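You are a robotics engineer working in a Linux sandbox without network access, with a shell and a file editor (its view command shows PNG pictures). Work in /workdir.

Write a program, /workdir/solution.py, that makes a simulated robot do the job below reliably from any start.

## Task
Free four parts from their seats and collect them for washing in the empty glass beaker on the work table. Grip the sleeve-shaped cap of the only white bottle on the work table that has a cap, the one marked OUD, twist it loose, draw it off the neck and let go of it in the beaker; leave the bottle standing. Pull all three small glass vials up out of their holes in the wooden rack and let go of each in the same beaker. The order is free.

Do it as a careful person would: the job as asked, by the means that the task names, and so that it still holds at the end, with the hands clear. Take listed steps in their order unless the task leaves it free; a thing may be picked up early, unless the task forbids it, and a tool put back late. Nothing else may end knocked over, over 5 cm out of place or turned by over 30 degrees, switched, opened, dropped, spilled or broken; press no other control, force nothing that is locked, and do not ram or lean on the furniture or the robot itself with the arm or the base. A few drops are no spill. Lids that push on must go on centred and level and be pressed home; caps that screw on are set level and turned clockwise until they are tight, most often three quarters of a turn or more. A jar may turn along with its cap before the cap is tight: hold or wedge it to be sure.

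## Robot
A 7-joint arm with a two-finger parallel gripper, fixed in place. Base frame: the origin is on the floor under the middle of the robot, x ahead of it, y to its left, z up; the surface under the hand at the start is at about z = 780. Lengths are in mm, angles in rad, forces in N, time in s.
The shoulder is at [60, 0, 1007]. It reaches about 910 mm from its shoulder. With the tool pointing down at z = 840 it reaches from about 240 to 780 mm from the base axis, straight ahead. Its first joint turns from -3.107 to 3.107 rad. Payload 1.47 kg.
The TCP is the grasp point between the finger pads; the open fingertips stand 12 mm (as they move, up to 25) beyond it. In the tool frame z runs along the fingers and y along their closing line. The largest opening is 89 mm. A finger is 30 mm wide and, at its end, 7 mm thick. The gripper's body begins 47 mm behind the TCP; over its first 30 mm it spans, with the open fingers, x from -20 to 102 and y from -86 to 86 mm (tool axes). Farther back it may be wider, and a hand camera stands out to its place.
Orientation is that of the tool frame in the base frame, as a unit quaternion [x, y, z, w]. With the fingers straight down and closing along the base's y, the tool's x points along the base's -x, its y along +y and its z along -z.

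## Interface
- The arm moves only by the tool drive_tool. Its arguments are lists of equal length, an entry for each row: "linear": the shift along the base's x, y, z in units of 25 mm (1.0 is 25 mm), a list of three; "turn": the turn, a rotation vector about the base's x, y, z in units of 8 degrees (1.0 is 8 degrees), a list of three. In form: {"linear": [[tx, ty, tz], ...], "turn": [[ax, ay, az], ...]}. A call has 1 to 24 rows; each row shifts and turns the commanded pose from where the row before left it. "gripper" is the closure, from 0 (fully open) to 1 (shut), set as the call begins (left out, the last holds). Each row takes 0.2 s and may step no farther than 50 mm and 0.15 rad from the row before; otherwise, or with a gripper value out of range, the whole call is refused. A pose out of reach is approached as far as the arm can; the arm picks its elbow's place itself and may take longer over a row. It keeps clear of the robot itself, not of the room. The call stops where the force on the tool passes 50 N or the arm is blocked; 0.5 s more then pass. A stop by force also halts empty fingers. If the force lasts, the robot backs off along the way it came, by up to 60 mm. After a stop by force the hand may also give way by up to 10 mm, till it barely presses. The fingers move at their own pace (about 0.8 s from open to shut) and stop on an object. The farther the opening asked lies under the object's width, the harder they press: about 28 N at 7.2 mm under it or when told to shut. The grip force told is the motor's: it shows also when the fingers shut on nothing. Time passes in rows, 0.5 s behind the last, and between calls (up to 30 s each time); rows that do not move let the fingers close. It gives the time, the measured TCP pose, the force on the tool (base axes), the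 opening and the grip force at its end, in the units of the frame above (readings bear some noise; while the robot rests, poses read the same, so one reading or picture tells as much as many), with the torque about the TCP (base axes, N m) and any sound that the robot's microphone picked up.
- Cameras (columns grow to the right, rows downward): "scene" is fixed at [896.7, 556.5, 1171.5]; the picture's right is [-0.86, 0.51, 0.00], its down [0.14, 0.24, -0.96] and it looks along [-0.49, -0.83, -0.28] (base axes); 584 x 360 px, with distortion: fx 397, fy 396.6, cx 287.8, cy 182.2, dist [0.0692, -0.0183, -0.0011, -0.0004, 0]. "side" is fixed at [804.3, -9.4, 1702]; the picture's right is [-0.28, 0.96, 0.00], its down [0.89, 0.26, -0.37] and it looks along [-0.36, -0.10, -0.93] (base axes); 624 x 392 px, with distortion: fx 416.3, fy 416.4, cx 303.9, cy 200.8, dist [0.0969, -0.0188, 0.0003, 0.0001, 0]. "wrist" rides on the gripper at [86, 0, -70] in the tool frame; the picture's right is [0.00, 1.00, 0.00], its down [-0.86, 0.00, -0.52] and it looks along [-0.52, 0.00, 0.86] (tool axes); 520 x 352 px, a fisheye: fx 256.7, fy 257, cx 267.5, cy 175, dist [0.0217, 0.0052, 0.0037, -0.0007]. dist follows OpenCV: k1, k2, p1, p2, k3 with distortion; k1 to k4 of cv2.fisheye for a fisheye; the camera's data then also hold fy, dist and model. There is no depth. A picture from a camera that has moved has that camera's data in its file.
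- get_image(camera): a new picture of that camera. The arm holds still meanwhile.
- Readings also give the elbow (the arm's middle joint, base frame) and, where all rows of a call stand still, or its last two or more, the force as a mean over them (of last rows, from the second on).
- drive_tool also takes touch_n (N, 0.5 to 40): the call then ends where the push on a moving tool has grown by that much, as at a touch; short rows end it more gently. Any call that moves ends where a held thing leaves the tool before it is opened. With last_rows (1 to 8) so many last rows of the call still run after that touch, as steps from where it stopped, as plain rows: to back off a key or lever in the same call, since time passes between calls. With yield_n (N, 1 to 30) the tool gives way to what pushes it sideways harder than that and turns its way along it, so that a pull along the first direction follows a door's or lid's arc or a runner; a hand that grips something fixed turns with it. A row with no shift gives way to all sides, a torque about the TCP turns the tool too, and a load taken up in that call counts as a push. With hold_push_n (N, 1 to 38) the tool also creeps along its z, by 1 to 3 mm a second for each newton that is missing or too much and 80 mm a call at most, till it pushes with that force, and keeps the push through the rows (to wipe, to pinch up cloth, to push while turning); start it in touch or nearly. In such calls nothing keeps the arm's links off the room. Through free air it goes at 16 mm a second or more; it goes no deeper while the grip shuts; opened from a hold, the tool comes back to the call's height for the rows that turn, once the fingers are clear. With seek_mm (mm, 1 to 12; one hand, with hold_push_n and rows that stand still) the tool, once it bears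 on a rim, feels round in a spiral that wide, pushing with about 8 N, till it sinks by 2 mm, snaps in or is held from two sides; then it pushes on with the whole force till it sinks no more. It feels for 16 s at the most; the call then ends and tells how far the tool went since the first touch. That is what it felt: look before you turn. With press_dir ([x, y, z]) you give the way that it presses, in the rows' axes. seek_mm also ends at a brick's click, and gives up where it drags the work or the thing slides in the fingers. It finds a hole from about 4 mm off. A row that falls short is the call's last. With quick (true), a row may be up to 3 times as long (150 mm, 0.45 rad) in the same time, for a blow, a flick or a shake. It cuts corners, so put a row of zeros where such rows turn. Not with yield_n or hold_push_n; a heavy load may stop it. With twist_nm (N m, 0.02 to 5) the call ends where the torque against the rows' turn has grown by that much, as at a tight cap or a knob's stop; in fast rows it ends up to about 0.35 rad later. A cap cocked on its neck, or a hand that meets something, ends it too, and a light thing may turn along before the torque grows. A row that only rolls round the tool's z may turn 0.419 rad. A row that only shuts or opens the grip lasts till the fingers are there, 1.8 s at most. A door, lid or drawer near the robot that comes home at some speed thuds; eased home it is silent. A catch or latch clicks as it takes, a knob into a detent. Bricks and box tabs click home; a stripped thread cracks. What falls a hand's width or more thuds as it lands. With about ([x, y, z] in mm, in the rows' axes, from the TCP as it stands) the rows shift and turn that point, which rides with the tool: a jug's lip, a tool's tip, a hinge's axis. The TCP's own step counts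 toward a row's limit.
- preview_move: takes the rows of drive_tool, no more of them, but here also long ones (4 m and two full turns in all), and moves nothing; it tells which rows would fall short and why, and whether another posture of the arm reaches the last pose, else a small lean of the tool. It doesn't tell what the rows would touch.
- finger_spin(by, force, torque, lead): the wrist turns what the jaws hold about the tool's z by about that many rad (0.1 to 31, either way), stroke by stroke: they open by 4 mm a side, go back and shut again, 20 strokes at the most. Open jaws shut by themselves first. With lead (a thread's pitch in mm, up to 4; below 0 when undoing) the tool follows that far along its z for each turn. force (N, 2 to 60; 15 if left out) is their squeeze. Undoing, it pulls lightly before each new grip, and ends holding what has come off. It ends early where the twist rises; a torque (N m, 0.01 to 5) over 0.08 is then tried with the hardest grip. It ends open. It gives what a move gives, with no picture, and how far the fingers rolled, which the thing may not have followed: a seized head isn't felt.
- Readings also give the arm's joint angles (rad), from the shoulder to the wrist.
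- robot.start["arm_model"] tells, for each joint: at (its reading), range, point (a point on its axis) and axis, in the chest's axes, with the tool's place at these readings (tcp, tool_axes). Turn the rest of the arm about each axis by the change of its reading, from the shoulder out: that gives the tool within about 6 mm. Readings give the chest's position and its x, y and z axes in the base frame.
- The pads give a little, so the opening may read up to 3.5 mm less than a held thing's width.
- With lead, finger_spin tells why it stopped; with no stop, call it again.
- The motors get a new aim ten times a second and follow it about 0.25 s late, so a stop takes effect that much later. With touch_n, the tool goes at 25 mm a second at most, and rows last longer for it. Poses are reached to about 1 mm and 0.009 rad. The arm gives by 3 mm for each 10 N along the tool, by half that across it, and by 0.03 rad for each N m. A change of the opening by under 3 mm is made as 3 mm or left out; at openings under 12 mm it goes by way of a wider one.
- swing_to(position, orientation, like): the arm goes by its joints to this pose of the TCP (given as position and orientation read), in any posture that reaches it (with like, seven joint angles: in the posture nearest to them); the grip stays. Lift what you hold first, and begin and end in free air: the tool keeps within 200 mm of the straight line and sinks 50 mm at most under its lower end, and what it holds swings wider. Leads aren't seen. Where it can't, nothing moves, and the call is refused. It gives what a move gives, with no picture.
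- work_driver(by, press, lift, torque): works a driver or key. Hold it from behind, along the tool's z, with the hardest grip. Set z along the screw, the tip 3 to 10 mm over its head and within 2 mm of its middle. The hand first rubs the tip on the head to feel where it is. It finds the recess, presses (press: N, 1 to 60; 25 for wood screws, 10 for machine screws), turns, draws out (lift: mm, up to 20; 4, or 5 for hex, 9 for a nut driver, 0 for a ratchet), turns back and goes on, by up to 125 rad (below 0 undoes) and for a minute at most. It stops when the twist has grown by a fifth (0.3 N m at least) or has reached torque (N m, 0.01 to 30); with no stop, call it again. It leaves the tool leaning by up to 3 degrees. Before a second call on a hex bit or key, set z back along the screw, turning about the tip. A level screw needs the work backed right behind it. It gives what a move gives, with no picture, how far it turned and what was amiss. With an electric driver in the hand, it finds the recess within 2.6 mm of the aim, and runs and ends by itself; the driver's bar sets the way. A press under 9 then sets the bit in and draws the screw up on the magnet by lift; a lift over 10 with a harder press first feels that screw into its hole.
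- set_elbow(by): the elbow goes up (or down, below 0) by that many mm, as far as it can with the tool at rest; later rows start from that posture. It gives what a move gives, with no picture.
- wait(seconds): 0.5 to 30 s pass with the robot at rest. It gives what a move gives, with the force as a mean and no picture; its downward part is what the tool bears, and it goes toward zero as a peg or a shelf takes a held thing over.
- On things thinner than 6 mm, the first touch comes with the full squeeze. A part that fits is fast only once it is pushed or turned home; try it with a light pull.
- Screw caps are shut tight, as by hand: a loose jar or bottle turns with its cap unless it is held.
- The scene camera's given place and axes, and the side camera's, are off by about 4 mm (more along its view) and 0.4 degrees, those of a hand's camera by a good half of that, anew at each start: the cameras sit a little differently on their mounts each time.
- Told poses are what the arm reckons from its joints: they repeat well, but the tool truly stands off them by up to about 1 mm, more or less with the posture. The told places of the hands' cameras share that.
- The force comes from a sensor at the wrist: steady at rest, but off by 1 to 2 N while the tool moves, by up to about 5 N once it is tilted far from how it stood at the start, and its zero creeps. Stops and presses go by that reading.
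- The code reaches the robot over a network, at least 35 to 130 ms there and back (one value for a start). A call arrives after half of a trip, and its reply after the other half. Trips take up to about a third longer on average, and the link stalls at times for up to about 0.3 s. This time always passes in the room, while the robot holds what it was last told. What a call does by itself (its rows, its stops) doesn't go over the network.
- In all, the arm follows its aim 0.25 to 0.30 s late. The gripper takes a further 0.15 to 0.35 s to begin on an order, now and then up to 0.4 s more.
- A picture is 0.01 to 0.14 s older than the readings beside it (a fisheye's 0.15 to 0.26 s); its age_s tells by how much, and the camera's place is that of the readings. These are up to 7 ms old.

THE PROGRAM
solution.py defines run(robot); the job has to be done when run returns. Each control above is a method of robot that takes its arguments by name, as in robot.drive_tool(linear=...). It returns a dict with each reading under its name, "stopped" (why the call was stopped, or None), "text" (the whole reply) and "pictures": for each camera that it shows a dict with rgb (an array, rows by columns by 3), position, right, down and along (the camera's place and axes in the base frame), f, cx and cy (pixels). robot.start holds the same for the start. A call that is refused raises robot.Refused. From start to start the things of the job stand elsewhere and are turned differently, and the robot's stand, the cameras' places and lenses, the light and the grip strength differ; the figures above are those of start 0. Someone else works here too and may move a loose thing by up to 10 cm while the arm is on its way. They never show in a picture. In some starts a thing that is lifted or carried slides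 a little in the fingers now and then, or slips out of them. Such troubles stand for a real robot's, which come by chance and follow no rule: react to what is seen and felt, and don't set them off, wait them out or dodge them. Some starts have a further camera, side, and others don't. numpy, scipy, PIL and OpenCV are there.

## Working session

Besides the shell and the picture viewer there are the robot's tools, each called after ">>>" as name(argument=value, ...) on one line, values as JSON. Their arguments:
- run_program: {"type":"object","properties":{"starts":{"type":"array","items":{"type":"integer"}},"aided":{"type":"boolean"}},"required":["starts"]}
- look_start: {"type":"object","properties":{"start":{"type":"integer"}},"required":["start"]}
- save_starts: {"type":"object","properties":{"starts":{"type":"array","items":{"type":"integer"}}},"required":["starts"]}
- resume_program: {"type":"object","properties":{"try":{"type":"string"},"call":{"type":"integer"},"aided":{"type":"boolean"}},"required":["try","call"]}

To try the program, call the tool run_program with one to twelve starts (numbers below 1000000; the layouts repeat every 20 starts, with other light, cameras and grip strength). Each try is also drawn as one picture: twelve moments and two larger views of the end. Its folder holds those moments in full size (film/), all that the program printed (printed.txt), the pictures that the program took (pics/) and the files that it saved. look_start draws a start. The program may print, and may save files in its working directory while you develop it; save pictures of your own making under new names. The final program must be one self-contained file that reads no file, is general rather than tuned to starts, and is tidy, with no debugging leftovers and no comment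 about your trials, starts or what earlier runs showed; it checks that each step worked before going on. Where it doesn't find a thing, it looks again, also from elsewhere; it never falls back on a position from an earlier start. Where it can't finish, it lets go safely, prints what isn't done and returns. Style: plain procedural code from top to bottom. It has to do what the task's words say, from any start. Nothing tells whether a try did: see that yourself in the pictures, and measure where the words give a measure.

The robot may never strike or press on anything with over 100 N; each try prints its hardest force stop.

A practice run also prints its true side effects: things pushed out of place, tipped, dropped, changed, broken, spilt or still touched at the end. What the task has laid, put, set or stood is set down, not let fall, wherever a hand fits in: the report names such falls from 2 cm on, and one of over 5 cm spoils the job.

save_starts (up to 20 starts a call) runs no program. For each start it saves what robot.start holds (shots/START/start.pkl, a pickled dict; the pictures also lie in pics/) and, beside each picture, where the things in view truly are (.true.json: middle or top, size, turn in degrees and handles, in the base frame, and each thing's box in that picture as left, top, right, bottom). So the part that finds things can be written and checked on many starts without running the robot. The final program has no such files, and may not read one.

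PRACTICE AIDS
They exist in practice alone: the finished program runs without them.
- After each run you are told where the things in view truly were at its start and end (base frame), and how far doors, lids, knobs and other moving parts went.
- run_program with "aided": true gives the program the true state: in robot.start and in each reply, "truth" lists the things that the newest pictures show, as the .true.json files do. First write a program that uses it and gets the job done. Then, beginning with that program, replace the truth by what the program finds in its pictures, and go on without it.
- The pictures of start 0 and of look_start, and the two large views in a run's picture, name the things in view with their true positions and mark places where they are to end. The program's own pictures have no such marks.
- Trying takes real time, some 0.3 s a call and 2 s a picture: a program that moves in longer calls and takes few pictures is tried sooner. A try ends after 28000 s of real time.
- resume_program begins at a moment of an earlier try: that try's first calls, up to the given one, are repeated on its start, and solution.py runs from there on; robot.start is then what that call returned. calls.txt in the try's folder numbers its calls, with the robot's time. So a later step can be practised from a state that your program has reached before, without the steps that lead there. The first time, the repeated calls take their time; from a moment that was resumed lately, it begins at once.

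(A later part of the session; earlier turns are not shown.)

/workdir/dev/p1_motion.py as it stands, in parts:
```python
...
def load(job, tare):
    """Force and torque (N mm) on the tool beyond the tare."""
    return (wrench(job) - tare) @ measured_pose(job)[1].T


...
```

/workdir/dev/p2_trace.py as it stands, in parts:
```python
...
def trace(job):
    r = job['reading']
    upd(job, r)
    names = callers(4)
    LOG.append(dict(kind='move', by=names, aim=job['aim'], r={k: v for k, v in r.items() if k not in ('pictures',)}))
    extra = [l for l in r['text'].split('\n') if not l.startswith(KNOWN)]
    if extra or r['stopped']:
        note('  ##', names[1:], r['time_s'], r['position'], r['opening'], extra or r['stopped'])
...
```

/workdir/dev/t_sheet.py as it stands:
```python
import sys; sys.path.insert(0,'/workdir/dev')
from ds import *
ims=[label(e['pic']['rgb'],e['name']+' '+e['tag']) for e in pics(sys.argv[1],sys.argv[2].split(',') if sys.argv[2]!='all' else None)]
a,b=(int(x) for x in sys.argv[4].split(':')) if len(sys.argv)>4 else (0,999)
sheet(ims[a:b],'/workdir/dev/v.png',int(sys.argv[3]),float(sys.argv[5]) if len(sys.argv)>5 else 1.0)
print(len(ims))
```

>>> run_program(starts=[56,57,58,59,60,68], aided=true)

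```text
start 56: the program ran to its end; ended at 696 s after 373 calls; force stops 0; side effects: bottle oud/cap tipped; picture: runs/024_start56/film.png
truly, at the start (base frame, mm): perfume stock bottle middle [576.0, -152.0, 853.0], turned -58.0 degrees; beaker top [658.0, -274.0, 784.0], turned 15.0 degrees; glass vial middle [575.0, 50.0, 804.0], turned 90.0 degrees; glass vial middle [653.0, 50.0, 804.0], turned 90.0 degrees; glass vial middle [627.0, 50.0, 804.0], turned 90.0 degrees; bottle cap middle [576.0, -152.0, 922.0], turned -58.0 degrees; lab beaker middle [656.0, -275.0, 827.0], turned 15.0 degrees
truly, at the end (base frame, mm): perfume stock bottle middle [576.0, -152.0, 853.0], turned -57.0 degrees; beaker top [658.0, -275.0, 784.0], turned 14.0 degrees; glass vial middle [647.0, -283.0, 813.0], turned 88.0 degrees; glass vial middle [659.0, -274.0, 790.0], turned -55.0 degrees; glass vial middle [630.0, 32.0, 806.0], turned 2.0 degrees; vial rack middle [640.0, 48.0, 790.0], turned 1.0 degrees; bottle cap middle [540.0, -218.0, 793.0], turned 115.0 degrees; lab beaker middle [656.0, -275.0, 827.0], turned 14.0 degrees; cleaning cloth middle [904.0, 65.0, 784.0], its own corners [[851.0, 141.0, 785.0], [823.0, 24.0, 783.0], [956.0, -10.0, 784.0], [983.0, 104.0, 786.0]], 98% lying open
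Not done: the cap wasn't seen to land in the beaker.
Not done: only 2 of the 3 vials were seen to land in the beaker.

start 57: the program ran to its end; ended at 799 s after 444 calls; force stops 0; side effects: bottle oud/cap tipped; picture: runs/024_start57/film.png
truly, at the start (base frame, mm): perfume stock bottle middle [716.0, 37.0, 853.0], turned 118.0 degrees; beaker top [607.0, -277.0, 784.0], turned 85.0 degrees; glass vial middle [575.0, 150.0, 804.0], turned 90.0 degrees; glass vial middle [653.0, 150.0, 804.0], turned 90.0 degrees; glass vial middle [627.0, 150.0, 804.0], turned 90.0 degrees; lab beaker middle [607.0, -279.0, 827.0], turned 85.0 degrees; bottle cap middle [716.0, 37.0, 922.0], turned 118.0 degrees
truly, at the end (base frame, mm): perfume stock bottle middle [716.0, 37.0, 853.0], turned 119.0 degrees; beaker top [607.0, -277.0, 784.0], turned 85.0 degrees; glass vial middle [594.0, -286.0, 802.0], turned 122.0 degrees; glass vial middle [618.0, -111.0, 798.0], turned 99.0 degrees; glass vial middle [620.0, -269.0, 802.0], turned -59.0 degrees; vial rack middle [640.0, 150.0, 790.0], turned 0.0 degrees; bottle cap middle [891.0, 57.0, 793.0], turned -103.0 degrees; cleaning cloth middle [904.0, 165.0, 784.0], its own corners [[851.0, 241.0, 785.0], [823.0, 124.0, 783.0], [956.0, 90.0, 784.0], [983.0, 204.0, 786.0]], 98% lying open; vial stopper middle [895.0, -64.0, 785.0], turned -127.0 degrees
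Not done: the cap wasn't seen to land in the beaker.
Not done: only 2 of the 3 vials were seen to land in the beaker.

start 58: the program ran to its end; ended at 2846 s after 1958 calls; force stops 0; side effects: bottle oud/cap tipped; beaker tipped; beaker was pushed out of place; beaker was dropped, not set down; used vial was dropped, not set down; bottle oud/cap was dropped, not set down; picture: runs/024_start58/film.png
truly, at the start (base frame, mm): perfume stock bottle middle [486.0, -97.0, 853.0], turned -173.0 degrees; beaker top [692.0, -9.0, 784.0], turned -150.0 degrees; glass vial middle [525.0, 150.0, 804.0], turned 90.0 degrees; glass vial middle [603.0, 150.0, 804.0], turned 90.0 degrees; glass vial middle [577.0, 150.0, 804.0], turned 90.0 degrees; bottle cap middle [486.0, -97.0, 922.0], turned -173.0 degrees
truly, at the end (base frame, mm): perfume stock bottle middle [486.0, -97.0, 853.0], turned -172.0 degrees; beaker top [496.0, 48.0, 814.0], turned -90.0 degrees; glass vial middle [179.0, -28.0, 52.0], turned -76.0 degrees; glass vial middle [651.0, 91.0, 786.0], turned 136.0 degrees; glass vial middle [541.0, 145.0, 818.0], turned 69.0 degrees; vial rack middle [590.0, 150.0, 790.0], turned 0.0 degrees; lab beaker middle [453.0, 50.0, 813.0], turned -90.0 degrees; bottle cap middle [436.0, 55.0, 799.0], turned 12.0 degrees; cleaning cloth middle [854.0, 165.0, 784.0], its own corners [[801.0, 241.0, 785.0], [773.0, 124.0, 783.0], [906.0, 90.0, 784.0], [933.0, 204.0, 786.0]], 98% lying open; vial stopper middle [845.0, -64.0, 785.0], turned -127.0 degrees; vial stopper middle [844.0, -71.0, 794.0], turned -130.0 degrees; vial stopper middle [850.0, -62.0, 788.0], turned -173.0 degrees; vial stopper middle [863.0, -62.0, 788.0], turned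 -118.0 degrees; vial stopper middle [844.0, -66.0, 789.0], turned -145.0 degrees; vial stopper middle [855.0, -54.0, 794.0], turned -103.0 degrees; vial stopper middle [875.0, -52.0, 797.0], turned 11.0 degrees
Not done: the cap wasn't seen to land in the beaker.
Not done: only 0 of the 3 vials were seen to land in the beaker.

start 59: the program ran to its end; ended at 827 s after 424 calls; force stops 0; side effects: bottle oud/cap tipped; picture: runs/024_start59/film.png
truly, at the start (base frame, mm): perfume stock bottle middle [586.0, -260.0, 853.0], turned -54.0 degrees; beaker top [483.0, -85.0, 784.0], turned -98.0 degrees; glass vial middle [625.0, 100.0, 804.0], turned 90.0 degrees; glass vial middle [703.0, 100.0, 804.0], turned 90.0 degrees; glass vial middle [677.0, 100.0, 804.0], turned 90.0 degrees; bottle cap middle [586.0, -260.0, 922.0], turned -54.0 degrees; lab beaker middle [483.0, -83.0, 827.0], turned -98.0 degrees
truly, at the end (base frame, mm): perfume stock bottle middle [586.0, -260.0, 853.0], turned -53.0 degrees; beaker top [483.0, -85.0, 784.0], turned -98.0 degrees; glass vial middle [493.0, -94.0, 790.0], turned -61.0 degrees; glass vial middle [601.0, 17.0, 798.0], turned 68.0 degrees; glass vial middle [480.0, -78.0, 810.0], turned -37.0 degrees; vial rack middle [715.0, 98.0, 790.0], turned -5.0 degrees; lab beaker middle [483.0, -83.0, 827.0], turned -98.0 degrees; bottle cap middle [485.0, -77.0, 797.0], turned 14.0 degrees; cleaning cloth middle [954.0, 115.0, 784.0], its own corners [[901.0, 191.0, 785.0], [873.0, 74.0, 783.0], [1006.0, 40.0, 784.0], [1033.0, 154.0, 786.0]], 98% lying open; vial stopper middle [945.0, -114.0, 785.0], turned -127.0 degrees; vial stopper middle [944.0, -120.0, 794.0], turned -130.0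 degrees; vial stopper middle [950.0, -112.0, 788.0], turned -173.0 degrees; vial stopper middle [963.0, -112.0, 788.0], turned -118.0 degrees; vial stopper middle [944.0, -116.0, 789.0], turned -145.0 degrees
Not done: the cap wasn't seen to land in the beaker.
Not done: only 2 of the 3 vials were seen to land in the beaker.

start 60: the program ran to its end; ended at 602 s after 312 calls; force stops 0; side effects: bottle oud/cap tipped; bottle oud/cap on the floor; picture: runs/024_start60/film.png
truly, at the start (base frame, mm): perfume stock bottle middle [578.0, -232.0, 853.0], turned -93.0 degrees; beaker top [632.0, -55.0, 784.0], turned -150.0 degrees; glass vial middle [675.0, 50.0, 804.0], turned 90.0 degrees; glass vial middle [753.0, 50.0, 804.0], turned 90.0 degrees; glass vial middle [727.0, 50.0, 804.0], turned 90.0 degrees; bottle cap middle [578.0, -232.0, 922.0], turned -93.0 degrees
truly, at the end (base frame, mm): perfume stock bottle middle [578.0, -232.0, 853.0], turned -92.0 degrees; beaker top [632.0, -55.0, 784.0], turned -150.0 degrees; glass vial middle [665.0, -12.0, 786.0], turned -169.0 degrees; glass vial middle [634.0, -52.0, 802.0], turned -103.0 degrees; glass vial middle [712.0, 43.0, 804.0], turned 92.0 degrees; lab beaker middle [634.0, -54.0, 827.0], turned -150.0 degrees; vial rack middle [724.0, 43.0, 790.0], turned 2.0 degrees; cleaning cloth middle [1004.0, 64.0, 784.0], its own corners [[951.0, 141.0, 785.0], [923.0, 24.0, 783.0], [1056.0, -10.0, 784.0], [1083.0, 104.0, 786.0]], 98% lying open
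Not done: the cap wasn't seen to land in the beaker.
Not done: only 1 of the 3 vials were seen to land in the beaker.

start 68: the program ran to its end; ended at 564 s after 259 calls; force stops 0; side effects: bottle oud/cap tipped; picture: runs/024_start68/film.png
truly, at the start (base frame, mm): perfume stock bottle middle [477.0, -330.0, 853.0], turned 18.0 degrees; beaker top [370.0, -310.0, 784.0], turned 118.0 degrees; bottle cap middle [477.0, -330.0, 922.0], turned 18.0 degrees; lab beaker middle [371.0, -312.0, 827.0], turned 118.0 degrees
truly, at the end (base frame, mm): perfume stock bottle middle [477.0, -330.0, 853.0], turned 19.0 degrees; beaker top [369.0, -311.0, 784.0], turned 118.0 degrees; vial rack middle [540.0, 50.0, 790.0], turned 0.0 degrees; cleaning cloth middle [804.0, 65.0, 784.0], its own corners [[751.0, 141.0, 785.0], [723.0, 24.0, 783.0], [856.0, -10.0, 784.0], [883.0, 104.0, 786.0]], 98% lying open; vial stopper middle [795.0, -164.0, 785.0], turned -127.0 degrees; vial stopper middle [794.0, -171.0, 794.0], turned -130.0 degrees; vial stopper middle [800.0, -162.0, 788.0], turned -173.0 degrees; vial stopper middle [813.0, -162.0, 788.0], turned -118.0 degrees; vial stopper middle [794.0, -166.0, 789.0], turned -145.0 degrees; vial stopper middle [824.0, -152.0, 797.0], turned 11.0 degrees; vial stopper middle [828.0, -139.0, 785.0], turned -65.0 degrees; vial stopper middle [805.0, -154.0, 794.0], turned -103.0 degrees; vial stopper middle [802.0, -170.0, 791.0], turned -58.0 degrees; vial stopper middle [795.0, -175.0, 788.0], turned -4.0 degrees; vial stopper middle [808.0, -164.0, 786.0], turned -67.0 degrees; vial stopper middle [815.0, -189.0, 798.0], turned -152.0 degrees
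Not done: the cap wasn't seen to land in the beaker.
```

```bash
cd /workdir; grep -v '^pt' runs/024_start58/trace.txt | cut -c1-260 | head -70
```

```text
see 2 14.6 find beaker 0.72 [692.5  -8.5]  err 0.7
see 2 14.6 find bottle 0.66 [486.75 -97.67]  err 1.0
see 2 14.6 find rack 0.67 [589.55 148.72   0.01]  err 1.4
see 3 28.4 again bottle 0.68 [485.92 -97.25] d 0.9 err 0.3
see 4 32.2 again bottle 0.68 [485.71 -97.67] d 0.5 err 0.7
grip [-116.04    0.  ] 24.8
see 5 72.4 again bottle 0.67 [485.73 -97.24] d 0.4 err 0.4
see 6 76.3 again bottle 0.66 [485.65 -97.4 ] d 0.2 err 0.5
grip [-115.96    0.  ] 24.8
see 7 110.7 again bottle 0.57 [485.29 -96.61] d 0.3 err 0.8
see 8 113.6 again bottle 0.55 [485.71 -96.4 ] d 0.5 err 0.7
grip [-12.85  -0.  ] 24.8
lift 6 [-0.06 -0.04 -0.13] 24.8
lift 25 [ 0.08  0.06 -0.13] 24.8
  ## ['set_opening', 'deliver', 'collect_cap'] 127.5 [498.3, -94.5, 1010.9] 30.4 ['heard: thud']
!! staged drop 1 129.3 [498.3, -94.5, 1010.9]
!! LOST [498.3, -94.5, 1010.9]
see 11 145.2 find beaker 0.71 [692.5  -8.5] d 0.0 err 0.7
see 11 145.2 find bottle 0.62 [487.17 -96.67] d 1.5 err 1.2
loose cap [728. 142. 792.] [0.25] 0.7354180748240845 [723. 136.] {'name': 'bottle cap', 'centre': [722.0, 142.0, 793.0], 'size': [28.0, 28.0, 25.0], 'yaw': 92.0, 'tilt': 90, 'foot_top_z': [775.0, 811.0], 'c': array([722., 142., 793.])}
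pick up [723. 136. 790.] [0. 0. 1.] [723.   136.   812.31] [723.   136.   812.31] [11.58  0.  ] 52.0
see 13 191.7 again beaker 0.8 [692.08  -9.44] d 1.0 err 0.4
see 14 196.2 again beaker 0.78 [691.88  -9.44] d 0.2 err 0.5
release 0 True 15.2 [695.3, -4.3, 883.8] 26.0 [-120.78    0.  ] [3.66 5.22]
!! MOVED beaker [692.  -9. 784.] [692.  -9. 911.] at 207.3 [695.0, -4.2, 1010.4]
see 15 208.9 again beaker 0.16 [695.83 -10.58] d 4.1 err 2.4
see 15 208.9 find beaker 0.31 [438.9  316.38] d 412.5 err 413.5
!! MOVED beaker [694.  -9. 910.] [495.  45. 814.] at 214.5 [400.2, 0.7, 1150.7]
  ## ['move', 'travel', 'survey'] 214.5 [400.2, 0.7, 1150.7] 30.7 ['heard: thud']
see 18 223.7 find beaker 0.41 [281.23 559.02] d 701.3 err 555.2
see 22 236.8 find beaker 0.4 [ 811.77 -132.12] d 171.5 err 363.0
see 26 250.4 find beaker 0.34 [291.06 -54.38] d 403.3 err 228.6
see 29 269.0 find beaker 0.41 [290.5   2. ] d 401.5 err 210.4
see 29 269.0 find bottle 0.66 [486.96 -96.83] d 0.3 err 1.0
loose cap [432.  62. 792.] [0.12] 0.6924111560800418 [427.  52.] {'name': 'bottle cap', 'centre': [437.0, 55.0, 798.0], 'size': [28.0, 28.0, 25.0], 'yaw': 10.0, 'tilt': 100, 'foot_top_z': [780.0, 817.0], 'c': array([437.,  55., 798.])}
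  ## ['move', 'pick_up', 'retake_cap'] 299.1 [427.0, 51.1, 862.8] 51.5 ["stopped in row 15: the force on the tool changed by as much as was asked; the commanded pose now lies on the row's line, as far along as the tool got"]
pick up [427.  52. 790.] [0. 0. 1.] [427.    52.   812.31] [427.   51.1 864.3] [8.05 0.  ] 52.0
see 33 320.0 find beaker 0.41 [290.08   2.85] d 402.0 err 209.4
see 33 320.0 find bottle 0.7 [487.17 -97.04] d 0.3 err 1.2
loose cap [434.  58. 792.] [0.13] 0.6245356927220419 [439.  46.] {'name': 'bottle cap', 'centre': [437.0, 50.0, 799.0], 'size': [28.0, 28.0, 25.0], 'yaw': 11.0, 'tilt': 107, 'foot_top_z': [779.0, 818.0], 'c': array([437.,  50., 799.])}
  ## ['move', 'pick_up', 'retake_cap'] 349.7 [439.4, 46.3, 862.6] 51.5 ["stopped in row 15: the force on the tool changed by as much as was asked; the commanded pose now lies on the row's line, as far along as the tool got"]
pick up [439.  46. 790.] [0. 0. 1.] [439.    46.   812.31] [439.4  46.3 864.1] [6.91 0.  ] 52.0
see 35 359.1 again rack 0.53 [589.89 149.66   0.01] d 1.0 err 0.4
see 35 359.1 again beaker 0.16 [697.71  -3.6 ] d 8.2 err 208.2
see 35 359.1 find beaker 0.34 [818.48 -43.48] d 131.1 err 335.2
see 35 359.1 again bottle 0.14 [483.29 -99.17] d 4.4 err 3.5
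see 35 359.1 find bottle 0.37 [683.92 204.88] d 360.4 err 361.0
holes 0 [0.81 0.81 0.7  0.38 0.32 0.31]
vial [603.07 150.64] [0.74 0.  ]
see 36 365.2 again vial 0.89 [603.45 150.76] d 0.4 
see 37 373.4 again vial 0.78 [603.45 150.14] d 0.6 
  ## ['set_opening', 'deliver', 'collect_vials'] 386.3 [649.1, 78.1, 1010.6] 18.0 ['heard: thud']
!! staged drop 2 387.9 [649.1, 78.1, 1010.6]
!! LOST [649.1, 78.1, 1010.6]
see 38 392.1 again rack 0.68 [589.89 149.66   0.01] d 0.0 err 0.4
see 38 392.1 again beaker 0.16 [690.52 -12.67] d 3.5 err 203.8
see 38 392.1 find beaker 0.32 [ 713.   -152.06] d 144.2 err 295.2
see 38 392.1 again bottle 0.23 [482.96 -92.67] d 6.1 err 5.3
see 38 392.1 find bottle 0.31 [ 759.12 -186.04] d 286.2 err 287.3
holes -35 [0.75 0.65 0.32 0.29 0.28 0.18]
glass 18
see 42 409.2 find beaker 0.4 [280.56 558.81] d 701.5 err 554.4
see 42 409.2 find bottle 0.68 [486.75 -97.08] d 0.4 err 0.8
loose vial [(0.185, array([605.5, 155. , 798. ]), array([0., 0., 1.])), (0.095, array([651.5,  85.5, 786. ]), array([0.71, 0.71, 0.  ])), (0.095, array([652. ,  85.5, 786. ]), array([0.71, 0.71, 0.  ]))]
!! no plan
see 43 418.1 again rack 0.7 [590.26 150.22   0.01] d 0.7 err 0.3
see 43 418.1 again beaker 0.14 [688.75  -4.33] d 6.0 err 199.7
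see 43 418.1 find beaker 0.28 [862.71 -41.04] d 173.7 err 377.4
see 43 418.1 again bottle 0.0 [ 470.42 -113.42] d 23.1 err 22.6
see 43 418.1 find bottle 0.3 [ 765.92 -195.75] d 296.1 err 296.8
```

View /workdir/runs/024_start58/film.png

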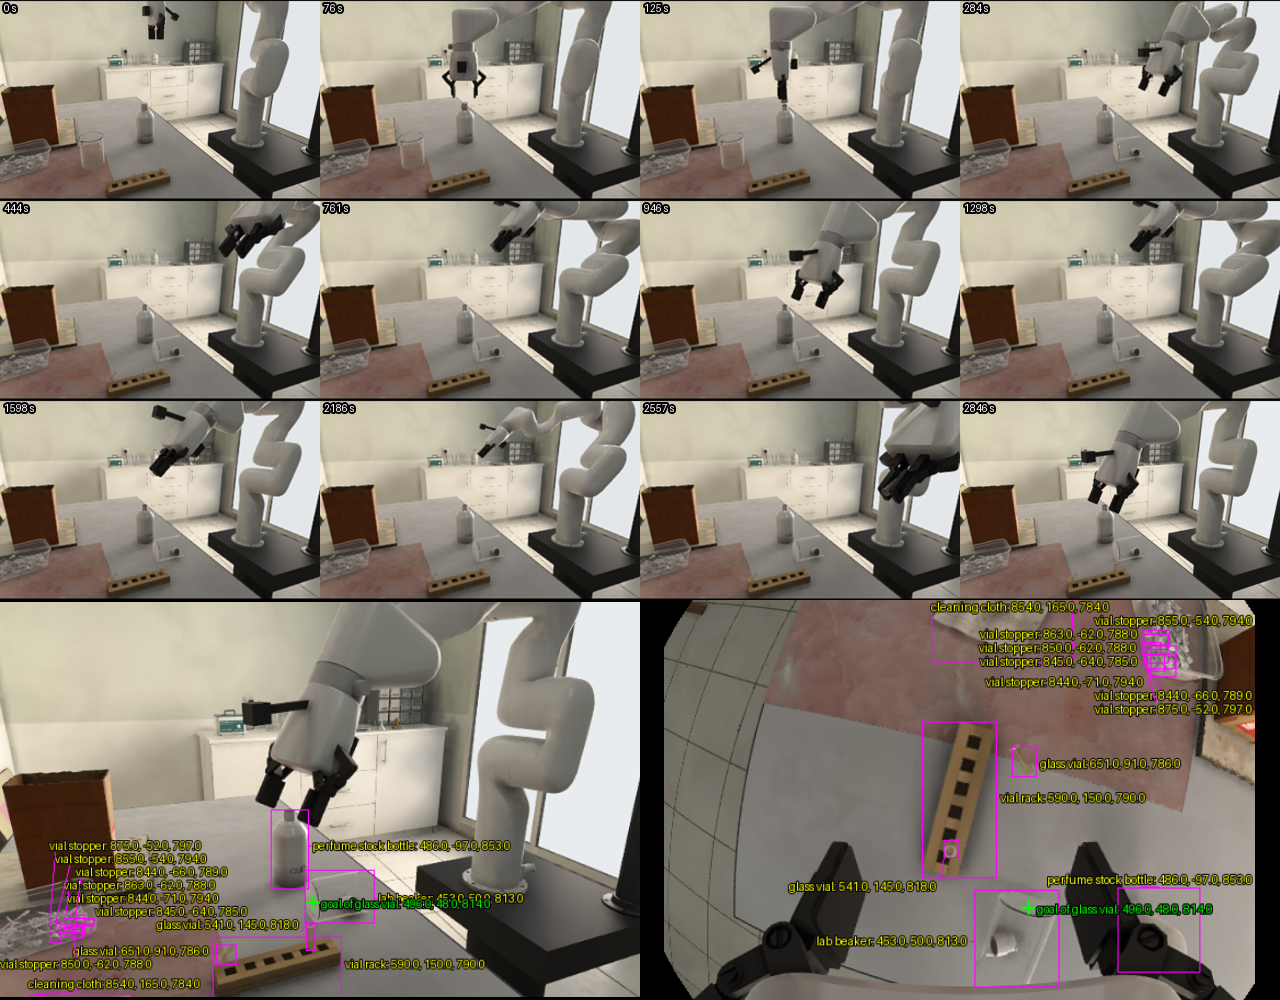

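```bash
cd /workdir; python3 dev/t_sheet.py 'runs/024_start58' all 2 12:16 1.5; python3 - <<'EOF'
import pickle
L=pickle.load(open('/workdir/runs/024_start58/log.pkl','rb'))
for e in L:
    if e['kind']=='move' and 178<e['r']['time_s']<215: r=e['r']; print(e['by'][1:3],r['time_s'],r['position'],r['opening'],r['finger_force'],r.get('mean force',r['ft_force']))
EOF
```

```text
598
['move', 'pick_up'] 179.3 [722.7, 135.8, 818.0] 52.1 0.0 [0.2, 0.2, 0.1]
['move', 'pick_up'] 180.4 [723.5, 135.6, 810.1] 52.1 0.2 [0.1, 0.2, 0.2]
['set_opening', 'pick_up'] 182.2 [723.5, 135.5, 809.9] 26.0 28.5 [0.05, 0.2, 0.14]
['move', 'lift_part'] 184.2 [723.3, 135.5, 835.4] 26.0 27.5 [0.1, 0.4, 0.0]
['move', 'rise'] 186.8 [722.5, 135.2, 1007.5] 26.0 28.1 [0.2, 0.3, -0.2]
['move', 'travel'] 190.9 [695.8, -4.2, 1008.6] 26.0 27.5 [0.3, 0.1, -0.1]
['snapshot', 'look'] 191.7 [695.8, -4.0, 1008.4] 26.0 27.5 [0.2, 0.26, -0.08]
['move', 'close_in'] 194.4 [695.1, -4.5, 958.5] 26.0 27.5 [0.1, 0.4, 0.0]
['move', 'trim'] 195.4 [695.3, -4.4, 960.0] 26.0 27.7 [0.1, 0.4, 0.0]
['snapshot', 'look'] 196.2 [695.2, -4.1, 959.9] 26.0 28.2 [0.19, 0.39, 0.03]
['move', 'close_in'] 197.2 [695.2, -4.1, 960.0] 26.0 28.0 [0.1, 0.3, 0.0]
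['move', 'close_in'] 201.8 [695.3, -4.3, 883.8] 26.0 27.8 [0.0, 0.5, 0.1]
['set_opening', 'let_go'] 203.4 [695.3, -4.3, 883.9] 30.1 0.0 [-0.09, 0.46, 0.08]
['move', 'rise'] 207.3 [695.0, -4.2, 1010.4] 30.1 0.1 [0.2, 0.3, -1.1]
['move', 'travel'] 208.1 [696.4, -3.6, 1009.8] 30.1 0.2 [0.1, 0.4, -1.1]
['snapshot', 'look'] 208.9 [696.1, -3.7, 1010.0] 30.1 0.0 [0.04, 0.4, -1.02]
['move', 'travel'] 214.5 [400.2, 0.7, 1150.7] 30.7 0.1 [-0.2, 0.1, 0.6]
```

View /workdir/dev/v.png

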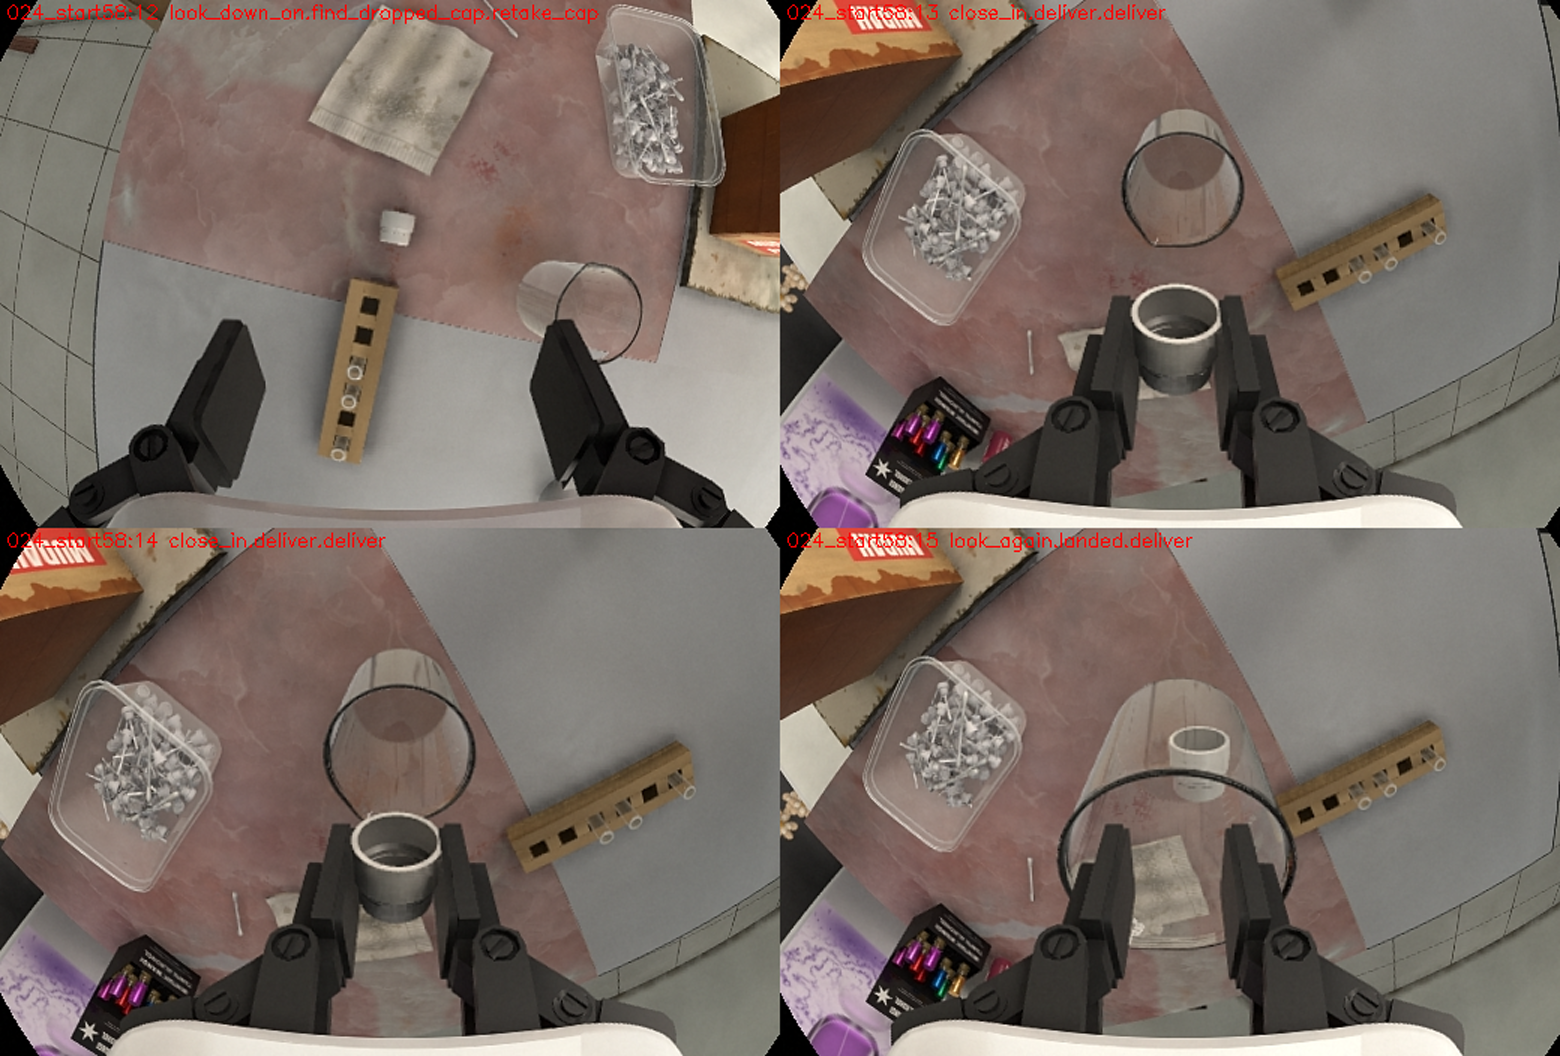

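```bash
cd /workdir; cat > dev/ev.sh <<'EOF'
for d in "$@"; do echo "== $d"; grep -v '^pt\|^grip\|^lift\|again\|find\|^vial\|LOST' $d/trace.txt | sed "s/array//g; s/{'name': 'bottle cap', //; s/'size': [^]]*\], //; s/'foot_top.*//; s/: the force on the tool changed.*/ touch/; s/  */ /g; s/\.0\b//g; s/\. /  /g; s/\.,/,/g; s/  */ /g" | cut -c1-200 | uniq; done
EOF
sh dev/ev.sh runs/024_start56 runs/024_start57 runs/024_start59
```

```text
== runs/024_start56
 ## ['set_opening', 'deliver', 'collect_cap'] 123.9 [580, -158.8, 998.7] 30.4 ['heard: thud']
!! staged drop 1 125.7 [580, -158.8, 998.7]
loose cap [ 548 -208 792.] [0.13] 0.6860836769580464 [ 544 -226.] 'centre': [546, -227, 793], 'yaw': 88, 'tilt': 93, 
pick up [ 544 -226 790.] [0 0 1.] [ 547.42 -235.4 812.31] [ 547.42 -235.4 812.31] [109.97 0 ] 52
 ## ['move', 'close_in', 'deliver'] 213.4 [652.9, -277.2, 902.8] 26.5 ["stopped in row 17 touch
 ## ['move', 'close_in', 'deliver'] 225.8 [651.8, -278.2, 902.9] 26.5 ["stopped in row 17 touch
 ## ['move', 'close_in', 'deliver'] 238.3 [652.1, -278.1, 903.2] 26.5 ["stopped in row 17 touch
 ## ['move', 'close_in', 'deliver'] 272.6 [652.8, -278.6, 903] 26 ["stopped in row 17 touch
 ## ['move', 'close_in', 'deliver'] 285.3 [652.4, -278.4, 903.2] 26 ["stopped in row 17 touch
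 ## ['move', 'close_in', 'deliver'] 297.1 [652.7, -278.6, 903.1] 26 ["stopped in row 17 touch
 ## ['move', 'close_in', 'deliver'] 309.5 [652.8, -278.4, 903] 26 ["stopped in row 17 touch
 ## ['move', 'close_in', 'deliver'] 321.3 [651.8, -278.6, 903.5] 26 ["stopped in row 17 touch
loose cap [ 544 -212 792.] [0.11] 0.6715514320763072 [ 536 -213.] 'centre': [540, -218, 793], 'yaw': 115, 'tilt': 90, 
!! no plan
loose cap [ 544 -216 792.] [0.11] 0.68483034203159 [ 541 -217.] 'centre': [540, -218, 793], 'yaw': 115, 'tilt': 90, 
!! no plan
holes 0 [0.76 0.7 0.7 0.41 0.32 0.31]
 ## ['set_opening', 'deliver', 'collect_vials'] 460.8 [660.4, -46.6, 1010.7] 18.1 ['heard: thud']
!! staged drop 2 462.6 [660.4, -46.6, 1010.8]
holes -35 [0.63 0.62 0.35 0.32 0.31 0.22]
glass 2
loose vial [(0.126, ([665 , -23.5, 786 ]), ([0.26, 0.97, 0 ])), (0.113, ([664, -27, 786.]), ([0.26, 0.97, 0 ])), (0.018, ([ 544.5, -217.5, 786 ]), ([0.26, 0.97, 0 ]))]
pick up [665 -23.5 786 ] [0.26 0.97 0 ] [665 -23.5 806.76] [665 -23.5 806.76] [75 0.] 36
release 0 True 35.9 [657.9, -274.8, 863.4] 11.2 [-144.71 0 ] [1.18 1.32]
landed 0.096
holes -35 [0.63 0.61 0.34 0.31 0.28 0.21]
!! staged drop 3 586.1 [637.9, 53.3, 892.4]
holes 35 [0.82 0.33 0.31 0.3 0.3 0.2 ]
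glass 126
pick up [585.11 51.14 806 ] [0.95 0.3 0 ] [585.11 51.14 826.76] [585.11 51.14 826.76] [17.67 0 ] 36
release 0 True 35.9 [655.8, -276.2, 863.2] 11.2 [35.4 0 ] [-2.02 -1.39]
landed 0.095
holes 35 [0.35 0.31 0.3 0.3 0.3 0.22]
glass 73
loose vial [(0.086, ([581 , 39.5, 786 ]), ([-0.26, 0.97, 0 ])), (0.085, ([581.5, 39 , 786 ]), ([-0.26, 0.97, 0 ])), (0.075, ([665, 39, 786.]), ([-0.5 , 0.87, 0 ]))]
!! no plan
holes 0 [0.33 0.33 0.33 0.33 0.3 0.29]
glass 86
loose vial [(0.093, ([582, 39, 786.]), ([-0.26, 0.97, 0 ])), (0.08, ([665.5, 39 , 786 ]), ([-0.5 , 0.87, 0 ])), (0.045, ([571 , 27.5, 786 ]), ([0.97, 0.26, 0 ]))]
!! no plan
holes -35 [0.34 0.34 0.32 0.31 0.28 0.25]
== runs/024_start57
 ## ['set_opening', 'deliver', 'collect_cap'] 123.3 [727.8, 36, 990.9] 30.4 ['heard: thud']
!! staged drop 1 125 [727.8, 35.9, 990.9]
loose cap [848 56 792.] [0.03] 0.42249905572952473 [836 78.] 'centre': [891, 57, 793], 'yaw': -103, 'tilt': 90, 
loose cap [ 776 -216 792.] [0.03] 0.3203700262625659 [ 793 -210.] 'centre': [891, 57, 793], 'yaw': -103, 'tilt': 90, 
loose cap [ 824 -146 792.] [0.03] 0.39489045006077705 [ 820 -143.] 'centre': [891, 57, 793], 'yaw': -103, 'tilt': 90, 
loose cap [ 776 -222 792.] [0.04] 0.29133372880096225 [ 792 -211.] 'centre': [891, 57, 793], 'yaw': -103, 'tilt': 90, 
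loose cap [602 170 792.] [0.04] 0.4229301013295065 [582 148.] 'centre': [891, 57, 793], 'yaw': -103, 'tilt': 90, 
loose cap [848 56 792.] [0.04] 0.43107736841032673 [862 61.] 'centre': [891, 57, 793], 'yaw': -103, 'tilt': 90, 
loose cap [ 798 -148 792.] [0.03] 0.39207737024643563 [ 782 -137.] 'centre': [891, 57, 793], 'yaw': -103, 'tilt': 90, 
loose cap [848 46 792.] [0.03] 0.371375812196971 [862 61.] 'centre': [891, 57, 793], 'yaw': -103, 'tilt': 90, 
loose cap [822 184 792.] [0.03] 0.39128017573934765 [844 178.] 'centre': [891, 57, 793], 'yaw': -103, 'tilt': 90, 
holes 0 [0.79 0.73 0.64 0.37 0.31 0.29]
 ## ['set_opening', 'deliver', 'collect_vials'] 411.1 [627.8, -109.1, 1010.8] 17.9 ['heard: thud']
!! staged drop 2 412.7 [627.8, -109.1, 1010.8]
holes -35 [0.77 0.6 0.32 0.31 0.28 0.2 ]
glass 0
loose vial [(0.106, ([657, 157, 798.]), ([0, 0, 1.])), (0.09, ([ 618.5, -110 , 798 ]), ([0, 0, 1.])), (0.013, ([619.5, 179 , 786 ]), ([0.97, 0.26, 0 ]))]
!! no plan
holes 35 [0.83 0.7 0.36 0.33 0.33 0.31]
glass 2
loose vial [(0.112, ([657, 157, 798.]), ([0, 0, 1.])), (0.09, ([ 618.5, -110 , 798 ]), ([0, 0, 1.])), (0.013, ([718, 176, 786.]), ([0.26, 0.97, 0 ]))]
!! no plan
holes 0 [0.81 0.74 0.32 0.31 0.3 0.29]
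glass 2
loose vial [(0.108, ([657, 157, 798.]), ([0, 0, 1.])), (0.087, ([ 618.5, -110 , 798 ]), ([0, 0, 1.])), (0.013, ([619, 176, 786.]), ([0.71, 0.71, 0 ]))]
!! no plan
holes -35 [0.66 0.59 0.31 0.31 0.3 0.19]
release 0 True 35.9 [613.1, -272.6, 863.3] 12 [-146.73 0 ] [13.25 8.5 ]
landed 0.067
holes -35 [0.69 0.34 0.32 0.3 0.29 0.19]
glass 30
loose vial [(0.089, ([ 618.5, -110 , 798 ]), ([0, 0, 1.])), (0.088, ([657, 157, 798.]), ([0, 0, 1.])), (0.021, ([858.5, 42.5, 786 ]), ([0.87, 0.5 , 0 ]))]
pick up [ 618.5 -110 798 ] [0 0 1.] [ 618.5 -110 822.26] [ 618.5 -110 822.26] [-11.14 0 ] 36
!! staged drop 3 611.3 [617.6, -111.2, 892.5]
holes 35 [0.87 0.36 0.33 0.32 0.32 0.31]
glass 4
loose vial [(0.095, ([656.5, 157 , 798 ]), ([0, 0, 1.])), (0.09, ([ 618.5, -110 , 798 ]), ([0, 0, 1.])), (0.02, ([857 , 40.5, 786 ]), ([0.87, 0.5 , 0 ]))]
!! no plan
holes 0 [0.83 0.35 0.33 0.33 0.33 0.28]
glass 5
loose vial [(0.093, ([657, 157, 798.]), ([0, 0, 1.])), (0.09, ([ 618.5, -108.5, 798 ]), ([0, 0, 1.])), (0.022, ([863, 54, 786.]), ([0, 1, 0.]))]
!! no plan
holes -35 [0.73 0.33 0.31 0.3 0.29 0.21]
release 0 True 35.9 [602.7, -280.7, 864.4] 12 [33.21 0 ] [-13.92 -8.27]
landed 0.082
holes -35 [0.34 0.32 0.31 0.3 0.28 0.18]
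glass 5
loose vial [(0.124, ([577, 157, 798.]), ([0, 0, 1.])), (0.093, ([656.5, 157 , 798 ]), ([0, 0, 1.])), (0.089, ([ 618 , -108.5, 798 ]), ([0, 0, 1.]))]
!! no plan
holes 35 [0.35 0.33 0.32 0.32 0.31 0.27]
glass 6
loose vial [(0.129, ([577, 157, 798.]), ([0, 0, 1.])), (0.095, ([657, 157, 798.]), ([0, 0, 1.])), (0.088, ([ 618 , -108.5, 798 ]), ([0, 0, 1.]))]
!! no plan
holes 0 [0.39 0.36 0.31 0.31 0.3 0.3 ]
glass 1
loose vial [(0.114, ([577, 157, 798.]), ([0, 0, 1.])), (0.098, ([657, 157, 798.]), ([0, 0, 1.])), (0.087, ([ 618 , -108.5, 798 ]), ([0, 0, 1.]))]
!! no plan
holes -35 [0.34 0.34 0.33 0.31 0.3 0.21]
== runs/024_start59
 ## ['set_opening', 'deliver', 'collect_cap'] 126.2 [499.9, -109.9, 1009.7] 30 ['heard: thud, thud']
!! staged drop 1 128 [499.9, -109.9, 1009.7]
loose cap [620 80 792.] [0.04] 0.4879992183687661 [618 85.] 'centre': [486, -77, 797], 'yaw': 14, 'tilt': 180, 
pick up [618 85 790.] [0 0 1.] [612.08 76.94 812.31] [612.08 76.94 812.31] [53.67 0 ] 52
!! MOVED vial rack [690 100 790.] [705 106 790.] at 182.8 [611.7, 76.9, 809.6]
loose cap [774 108 792.] [0.33] 0.5232292205901766 [774 99.] 'centre': [486, -77, 797], 'yaw': 14, 'tilt': 180, 
pick up [774 99 790.] [0 0 1.] [772.68 98.82 813.65] [772.68 98.82 813.65] [-7.07 3.32] 52
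loose cap [774 102 792.] [0.29] 0.4840350564456567 [764 99.] 'centre': [486, -77, 797], 'yaw': 14, 'tilt': 180, 
pick up [764 99 790.] [0 0 1.] [763.34 98.91 812.99] [763.34 98.91 812.99] [-6.98 1.66] 52
holes 0 [0.81 0.79 0.69 0.37 0.31 0.23]
 ## ['set_opening', 'deliver', 'collect_vials'] 348.7 [610.3, 15.6, 1010.6] 18 ['heard: thud']
!! staged drop 2 350.5 [610.3, 15.7, 1010.6]
holes -35 [0.82 0.78 0.33 0.31 0.31 0.19]
glass 6
loose vial [(0.206, ([630.5, 133 , 798 ]), ([0, 0, 1.])), (0.206, ([628.5, 132 , 798 ]), ([0, 0, 1.])), (0.177, ([788, 102, 786.]), ([0, 1, 0.]))]
pick up [630.5 133 798 ] [0 0 1.] [625.78 141.82 822.26] [625.78 141.82 822.26] [-61.87 -0 ] 36
 ## ['set_opening', 'let_go', 'pick_up'] 404.1 [626, 141.3, 824.4] 4.8 ['stopped in row 2: the held thing left the tool; the commanded pose is now the measured one']
holes 35 [0.88 0.8 0.36 0.33 0.33 0.31]
glass 336
 ## ['move', 'pick_up', 'retake_vial'] 432.2 [630.9, 133.6, 845.7] 36 ["stopped in row 19 touch
pick up [630.3 123.9 806 ] [-0.15 -0.99 0 ] [631.82 133.78 826.76] [630.9 133.6 847.2] [81.23 0 ] 36
loose vial [(0.208, ([631 , 131.5, 798 ]), ([0, 0, 1.])), (0.189, ([788.5, 98 , 786 ]), ([0, 1, 0.])), (0.156, ([789.5, 103 , 786 ]), ([-0.26, 0.97, 0 ]))]
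pick up [631 131.5 798 ] [0 0 1.] [626.31 140.33 822.26] [626.31 140.33 822.26] [-62.02 0 ] 36
!! MOVED vial rack [707 104 790.] [715 97 790.] at 490.2 [625.5, 140.1, 822.4]
holes 0 [0.84 0.63 0.33 0.29 0.29 0.28]
glass 5105
pick up [684.11 121.52 806 ] [ 1 -0.04 0 ] [674.12 121.95 826.76] [674.12 121.95 826.76] [-2.44 0 ] 36
loose vial [(0.198, ([783, 97, 798.]), ([0, 0, 1.])), (0.19, ([793, 99, 786.]), ([0, 1, 0.])), (0.147, ([633, 105, 798.]), ([0, 0, 1.]))]
!! no plan
holes -35 [0.77 0.77 0.36 0.32 0.29 0.21]
release 0 True 35.9 [487.2, -80.4, 863.7] 12 [-130.95 -0 ] [10.68 11.56]
landed 0.098
holes -35 [0.81 0.32 0.31 0.29 0.29 0.26]
glass 1
loose vial [(0.19, ([793.5, 96 , 786 ]), ([-0.26, 0.97, 0 ])), (0.19, ([794, 96, 786.]), ([-0.26, 0.97, 0 ])), (0.156, ([631.5, 102 , 798 ]), ([0, 0, 1.]))]
!! no plan
holes 35 [0.79 0.37 0.34 0.33 0.32 0.31]
glass 3
loose vial [(0.201, ([793.5, 97 , 786 ]), ([-0.26, 0.97, 0 ])), (0.195, ([793, 99, 786.]), ([0, 1, 0.])), (0.167, ([631.5, 102 , 798 ]), ([0, 0, 1.]))]
!! no plan
holes 0 [0.69 0.33 0.33 0.33 0.32 0.29]
glass 2
loose vial [(0.206, ([783, 97, 798.]), ([0, 0, 1.])), (0.197, ([783.5, 99 , 798 ]), ([0, 0, 1.])), (0.164, ([631.5, 102 , 798 ]), ([0, 0, 1.]))]
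!! no plan
holes -35 [0.77 0.33 0.32 0.32 0.27 0.25]
!! staged drop 3 713.3 [656.8, 100.9, 904.2]
holes 35 [0.33 0.32 0.32 0.3 0.29 0.28]
glass 185
pick up [666.88 112.36 806 ] [0.91 0.41 0 ] [666.88 112.36 826.76] [666.88 112.36 826.76] [24.15 -0 ] 36
release 0 True 35.9 [481.5, -85.5, 863.9] 11.1 [49.1 -0 ] [-0.93 -1.22]
landed 0.084
holes 35 [0.36 0.34 0.33 0.32 0.31 0.29]
glass 3
loose vial [(0.214, ([793.5, 94.5, 786 ]), ([-0.26, 0.97, 0 ])), (0.201, ([793, 99, 786.]), ([-0.26, 0.97, 0 ])), (0.129, ([631.5, 108 , 798 ]), ([0, 0, 1.]))]
!! no plan
holes 0 [0.39 0.33 0.32 0.31 0.31 0.28]
glass 1
loose vial [(0.206, ([792 , 95.5, 786 ]), ([-0.26, 0.97, 0 ])), (0.2, ([792.5, 99 , 786 ]), ([-0.5 , 0.87, 0 ])), (0.123, ([631.5, 106.5, 798 ]), ([0, 0, 1.]))]
!! no plan
holes -35 [0.33 0.32 0.31 0.31 0.27 0.24]
```

```bash
cd /workdir; sh dev/ev.sh runs/024_start60 runs/024_start68 | grep -v '^holes\|thud' | cut -c1-170
```

```text
== runs/024_start60
!! staged drop 1 125.6 [583.5, -237, 1017]
loose cap [824 54 792.] [0.04] 0.5436626922954158 [811 55.] 'centre': [576, -234, 989], 'yaw': -53, 'tilt': 0, 
pick up [811 55 790.] [0 0 1.] [806.36 54.66 814.94] [806.36 54.66 814.94] [ 4.2 12.03] 52
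loose cap [824 60 792.] [0.09] 0.5402056828904854 [812 77.] 'centre': [576, -234, 989], 'yaw': -53, 'tilt': 0, 
pick up [812 77 790.] [0 0 1.] [809.36 81.08 819.34] [809.36 81.08 819.34] [65.3 5.98] 52
!! MOVED vial rack [741 49 790.] [724 43 790.] at 248.9 [809.8, 81, 818]
loose cap [692 32 792.] [0.16] 0.5007673612181541 [680 42.] 'centre': [576, -234, 989], 'yaw': -53, 'tilt': 0, 
!! no plan
!! staged drop 2 321.7 [706.9, 10.6, 1010.3]
glass 100
pick up [699.97 16.18 818 ] [0 0 1.] [699.97 16.18 842.26] [699.97 16.18 842.26] [46.46 0 ] 36
loose vial [(0.298, ([647.5, 41 , 786 ]), ([0, 1, 0.])), (0.285, ([649, 39, 786.]), ([-0.26, 0.97, 0 ])), (0.23, ([649, 49, 786.]), ([0.5 , 0.87, 0 ]))]
!! no plan
glass 108
pick up [700.52 16.24 818 ] [0 0 1.] [700.52 16.24 842.26] [700.52 16.24 842.26] [46.46 0 ] 36
loose vial [(0.311, ([647.5, 42 , 786 ]), ([0, 1, 0.])), (0.31, ([647.5, 42.5, 786 ]), ([0, 1, 0.])), (0.102, ([694.5, 37 , 786 ]), ([0.26, 0.97, 0 ]))]
!! no plan
glass 90
pick up [698.2 12 806 ] [0.5 0.87 0 ] [698.2 12 826.76] [698.2 12 826.76] [60.04 0 ] 36
release 0 True 35.9 [632.6, -53.2, 863] 11.2 [-125.3 -0 ] [0.6 1.99]
landed 0.078
!! staged drop 3 509.3 [668, 48.1, 903.8]
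glass 13
loose vial [(0.282, ([647.5, 41.5, 786 ]), ([0, 1, 0.])), (0.28, ([647.5, 41 , 786 ]), ([0, 1, 0.])), (0.113, ([686 , 26.5, 786 ]), ([0.87, 0.5 , 0 ]))]
!! no plan
glass 9
loose vial [(0.281, ([647.5, 42.5, 786 ]), ([0, 1, 0.])), (0.28, ([647.5, 42 , 786 ]), ([0, 1, 0.])), (0.121, ([663 , 24.5, 786 ]), ([-0.97, 0.26, 0 ]))]
!! no plan
glass 8
loose vial [(0.288, ([647.5, 42 , 786 ]), ([0, 1, 0.])), (0.287, ([647.5, 42.5, 786 ]), ([0, 1, 0.])), (0.114, ([686.5, 26.5, 786 ]), ([0.87, 0.5 , 0 ]))]
!! no plan
== runs/024_start68
!! staged drop 1 131.3 [482.1, -337, 1025.2]
loose cap [ 434 -558 792.] [0.19] 0.681570335784448 [ 424 -580.] 'centre': [427, -571, 793], 'yaw': 65, 'tilt': 90, 
pick up [ 424 -580 790.] [0 0 1.] [ 424 -580 812.31] [ 424 -580 812.31] [-57.89 -0 ] 52
loose cap [ 360 -372 792.] [0.26] 0.803065916070316 [ 357 -355.] 'centre': [358, -356, 793], 'yaw': -43, 'tilt': 180, 
!! no plan
loose cap [ 358 -372 792.] [0.26] 0.7755030365536553 [ 358 -357.] 'centre': [358, -356, 793], 'yaw': -43, 'tilt': 180, 
!! no plan
!! staged drop 2 341.8 [481.4, -104.5, 1010]
glass 4
loose vial [(0.06, ([ 472 , -104.5, 798 ]), ([0, 0, 1.])), (0.026, ([ 770.5, -301.5, 786 ]), ([-0.71, 0.71, 0 ])), (0.019, ([ 780.5, -305.5, 786 ]), ([-0.97, 0.26, 0 ]))]
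pick up [ 472 -104.5 798 ] [0 0 1.] [ 472 -104.5 822.26] [ 472 -104.5 822.26] [-14.22 0 ] 36
release 0 True 35.9 [376, -309.5, 863.1] 11.6 [-164.86 -0 ] [7.08 1.44]
landed 0.049
!! staged drop 3 462 [532.9, 52, 887.1]
glass 274
pick up [549.03 40.73 806 ] [ 1 -0.04 0 ] [549.03 40.73 826.76] [549.03 40.73 826.76] [-2.35 -0 ] 36
release 0 True 35.9 [368, -311, 862.9] 11.2 [29.9 -0 ] [-1.53 -0.92]
landed 0.083
!! staged drop 4 555 [376.6, -289.7, 1010.4]
landed 0.044
```

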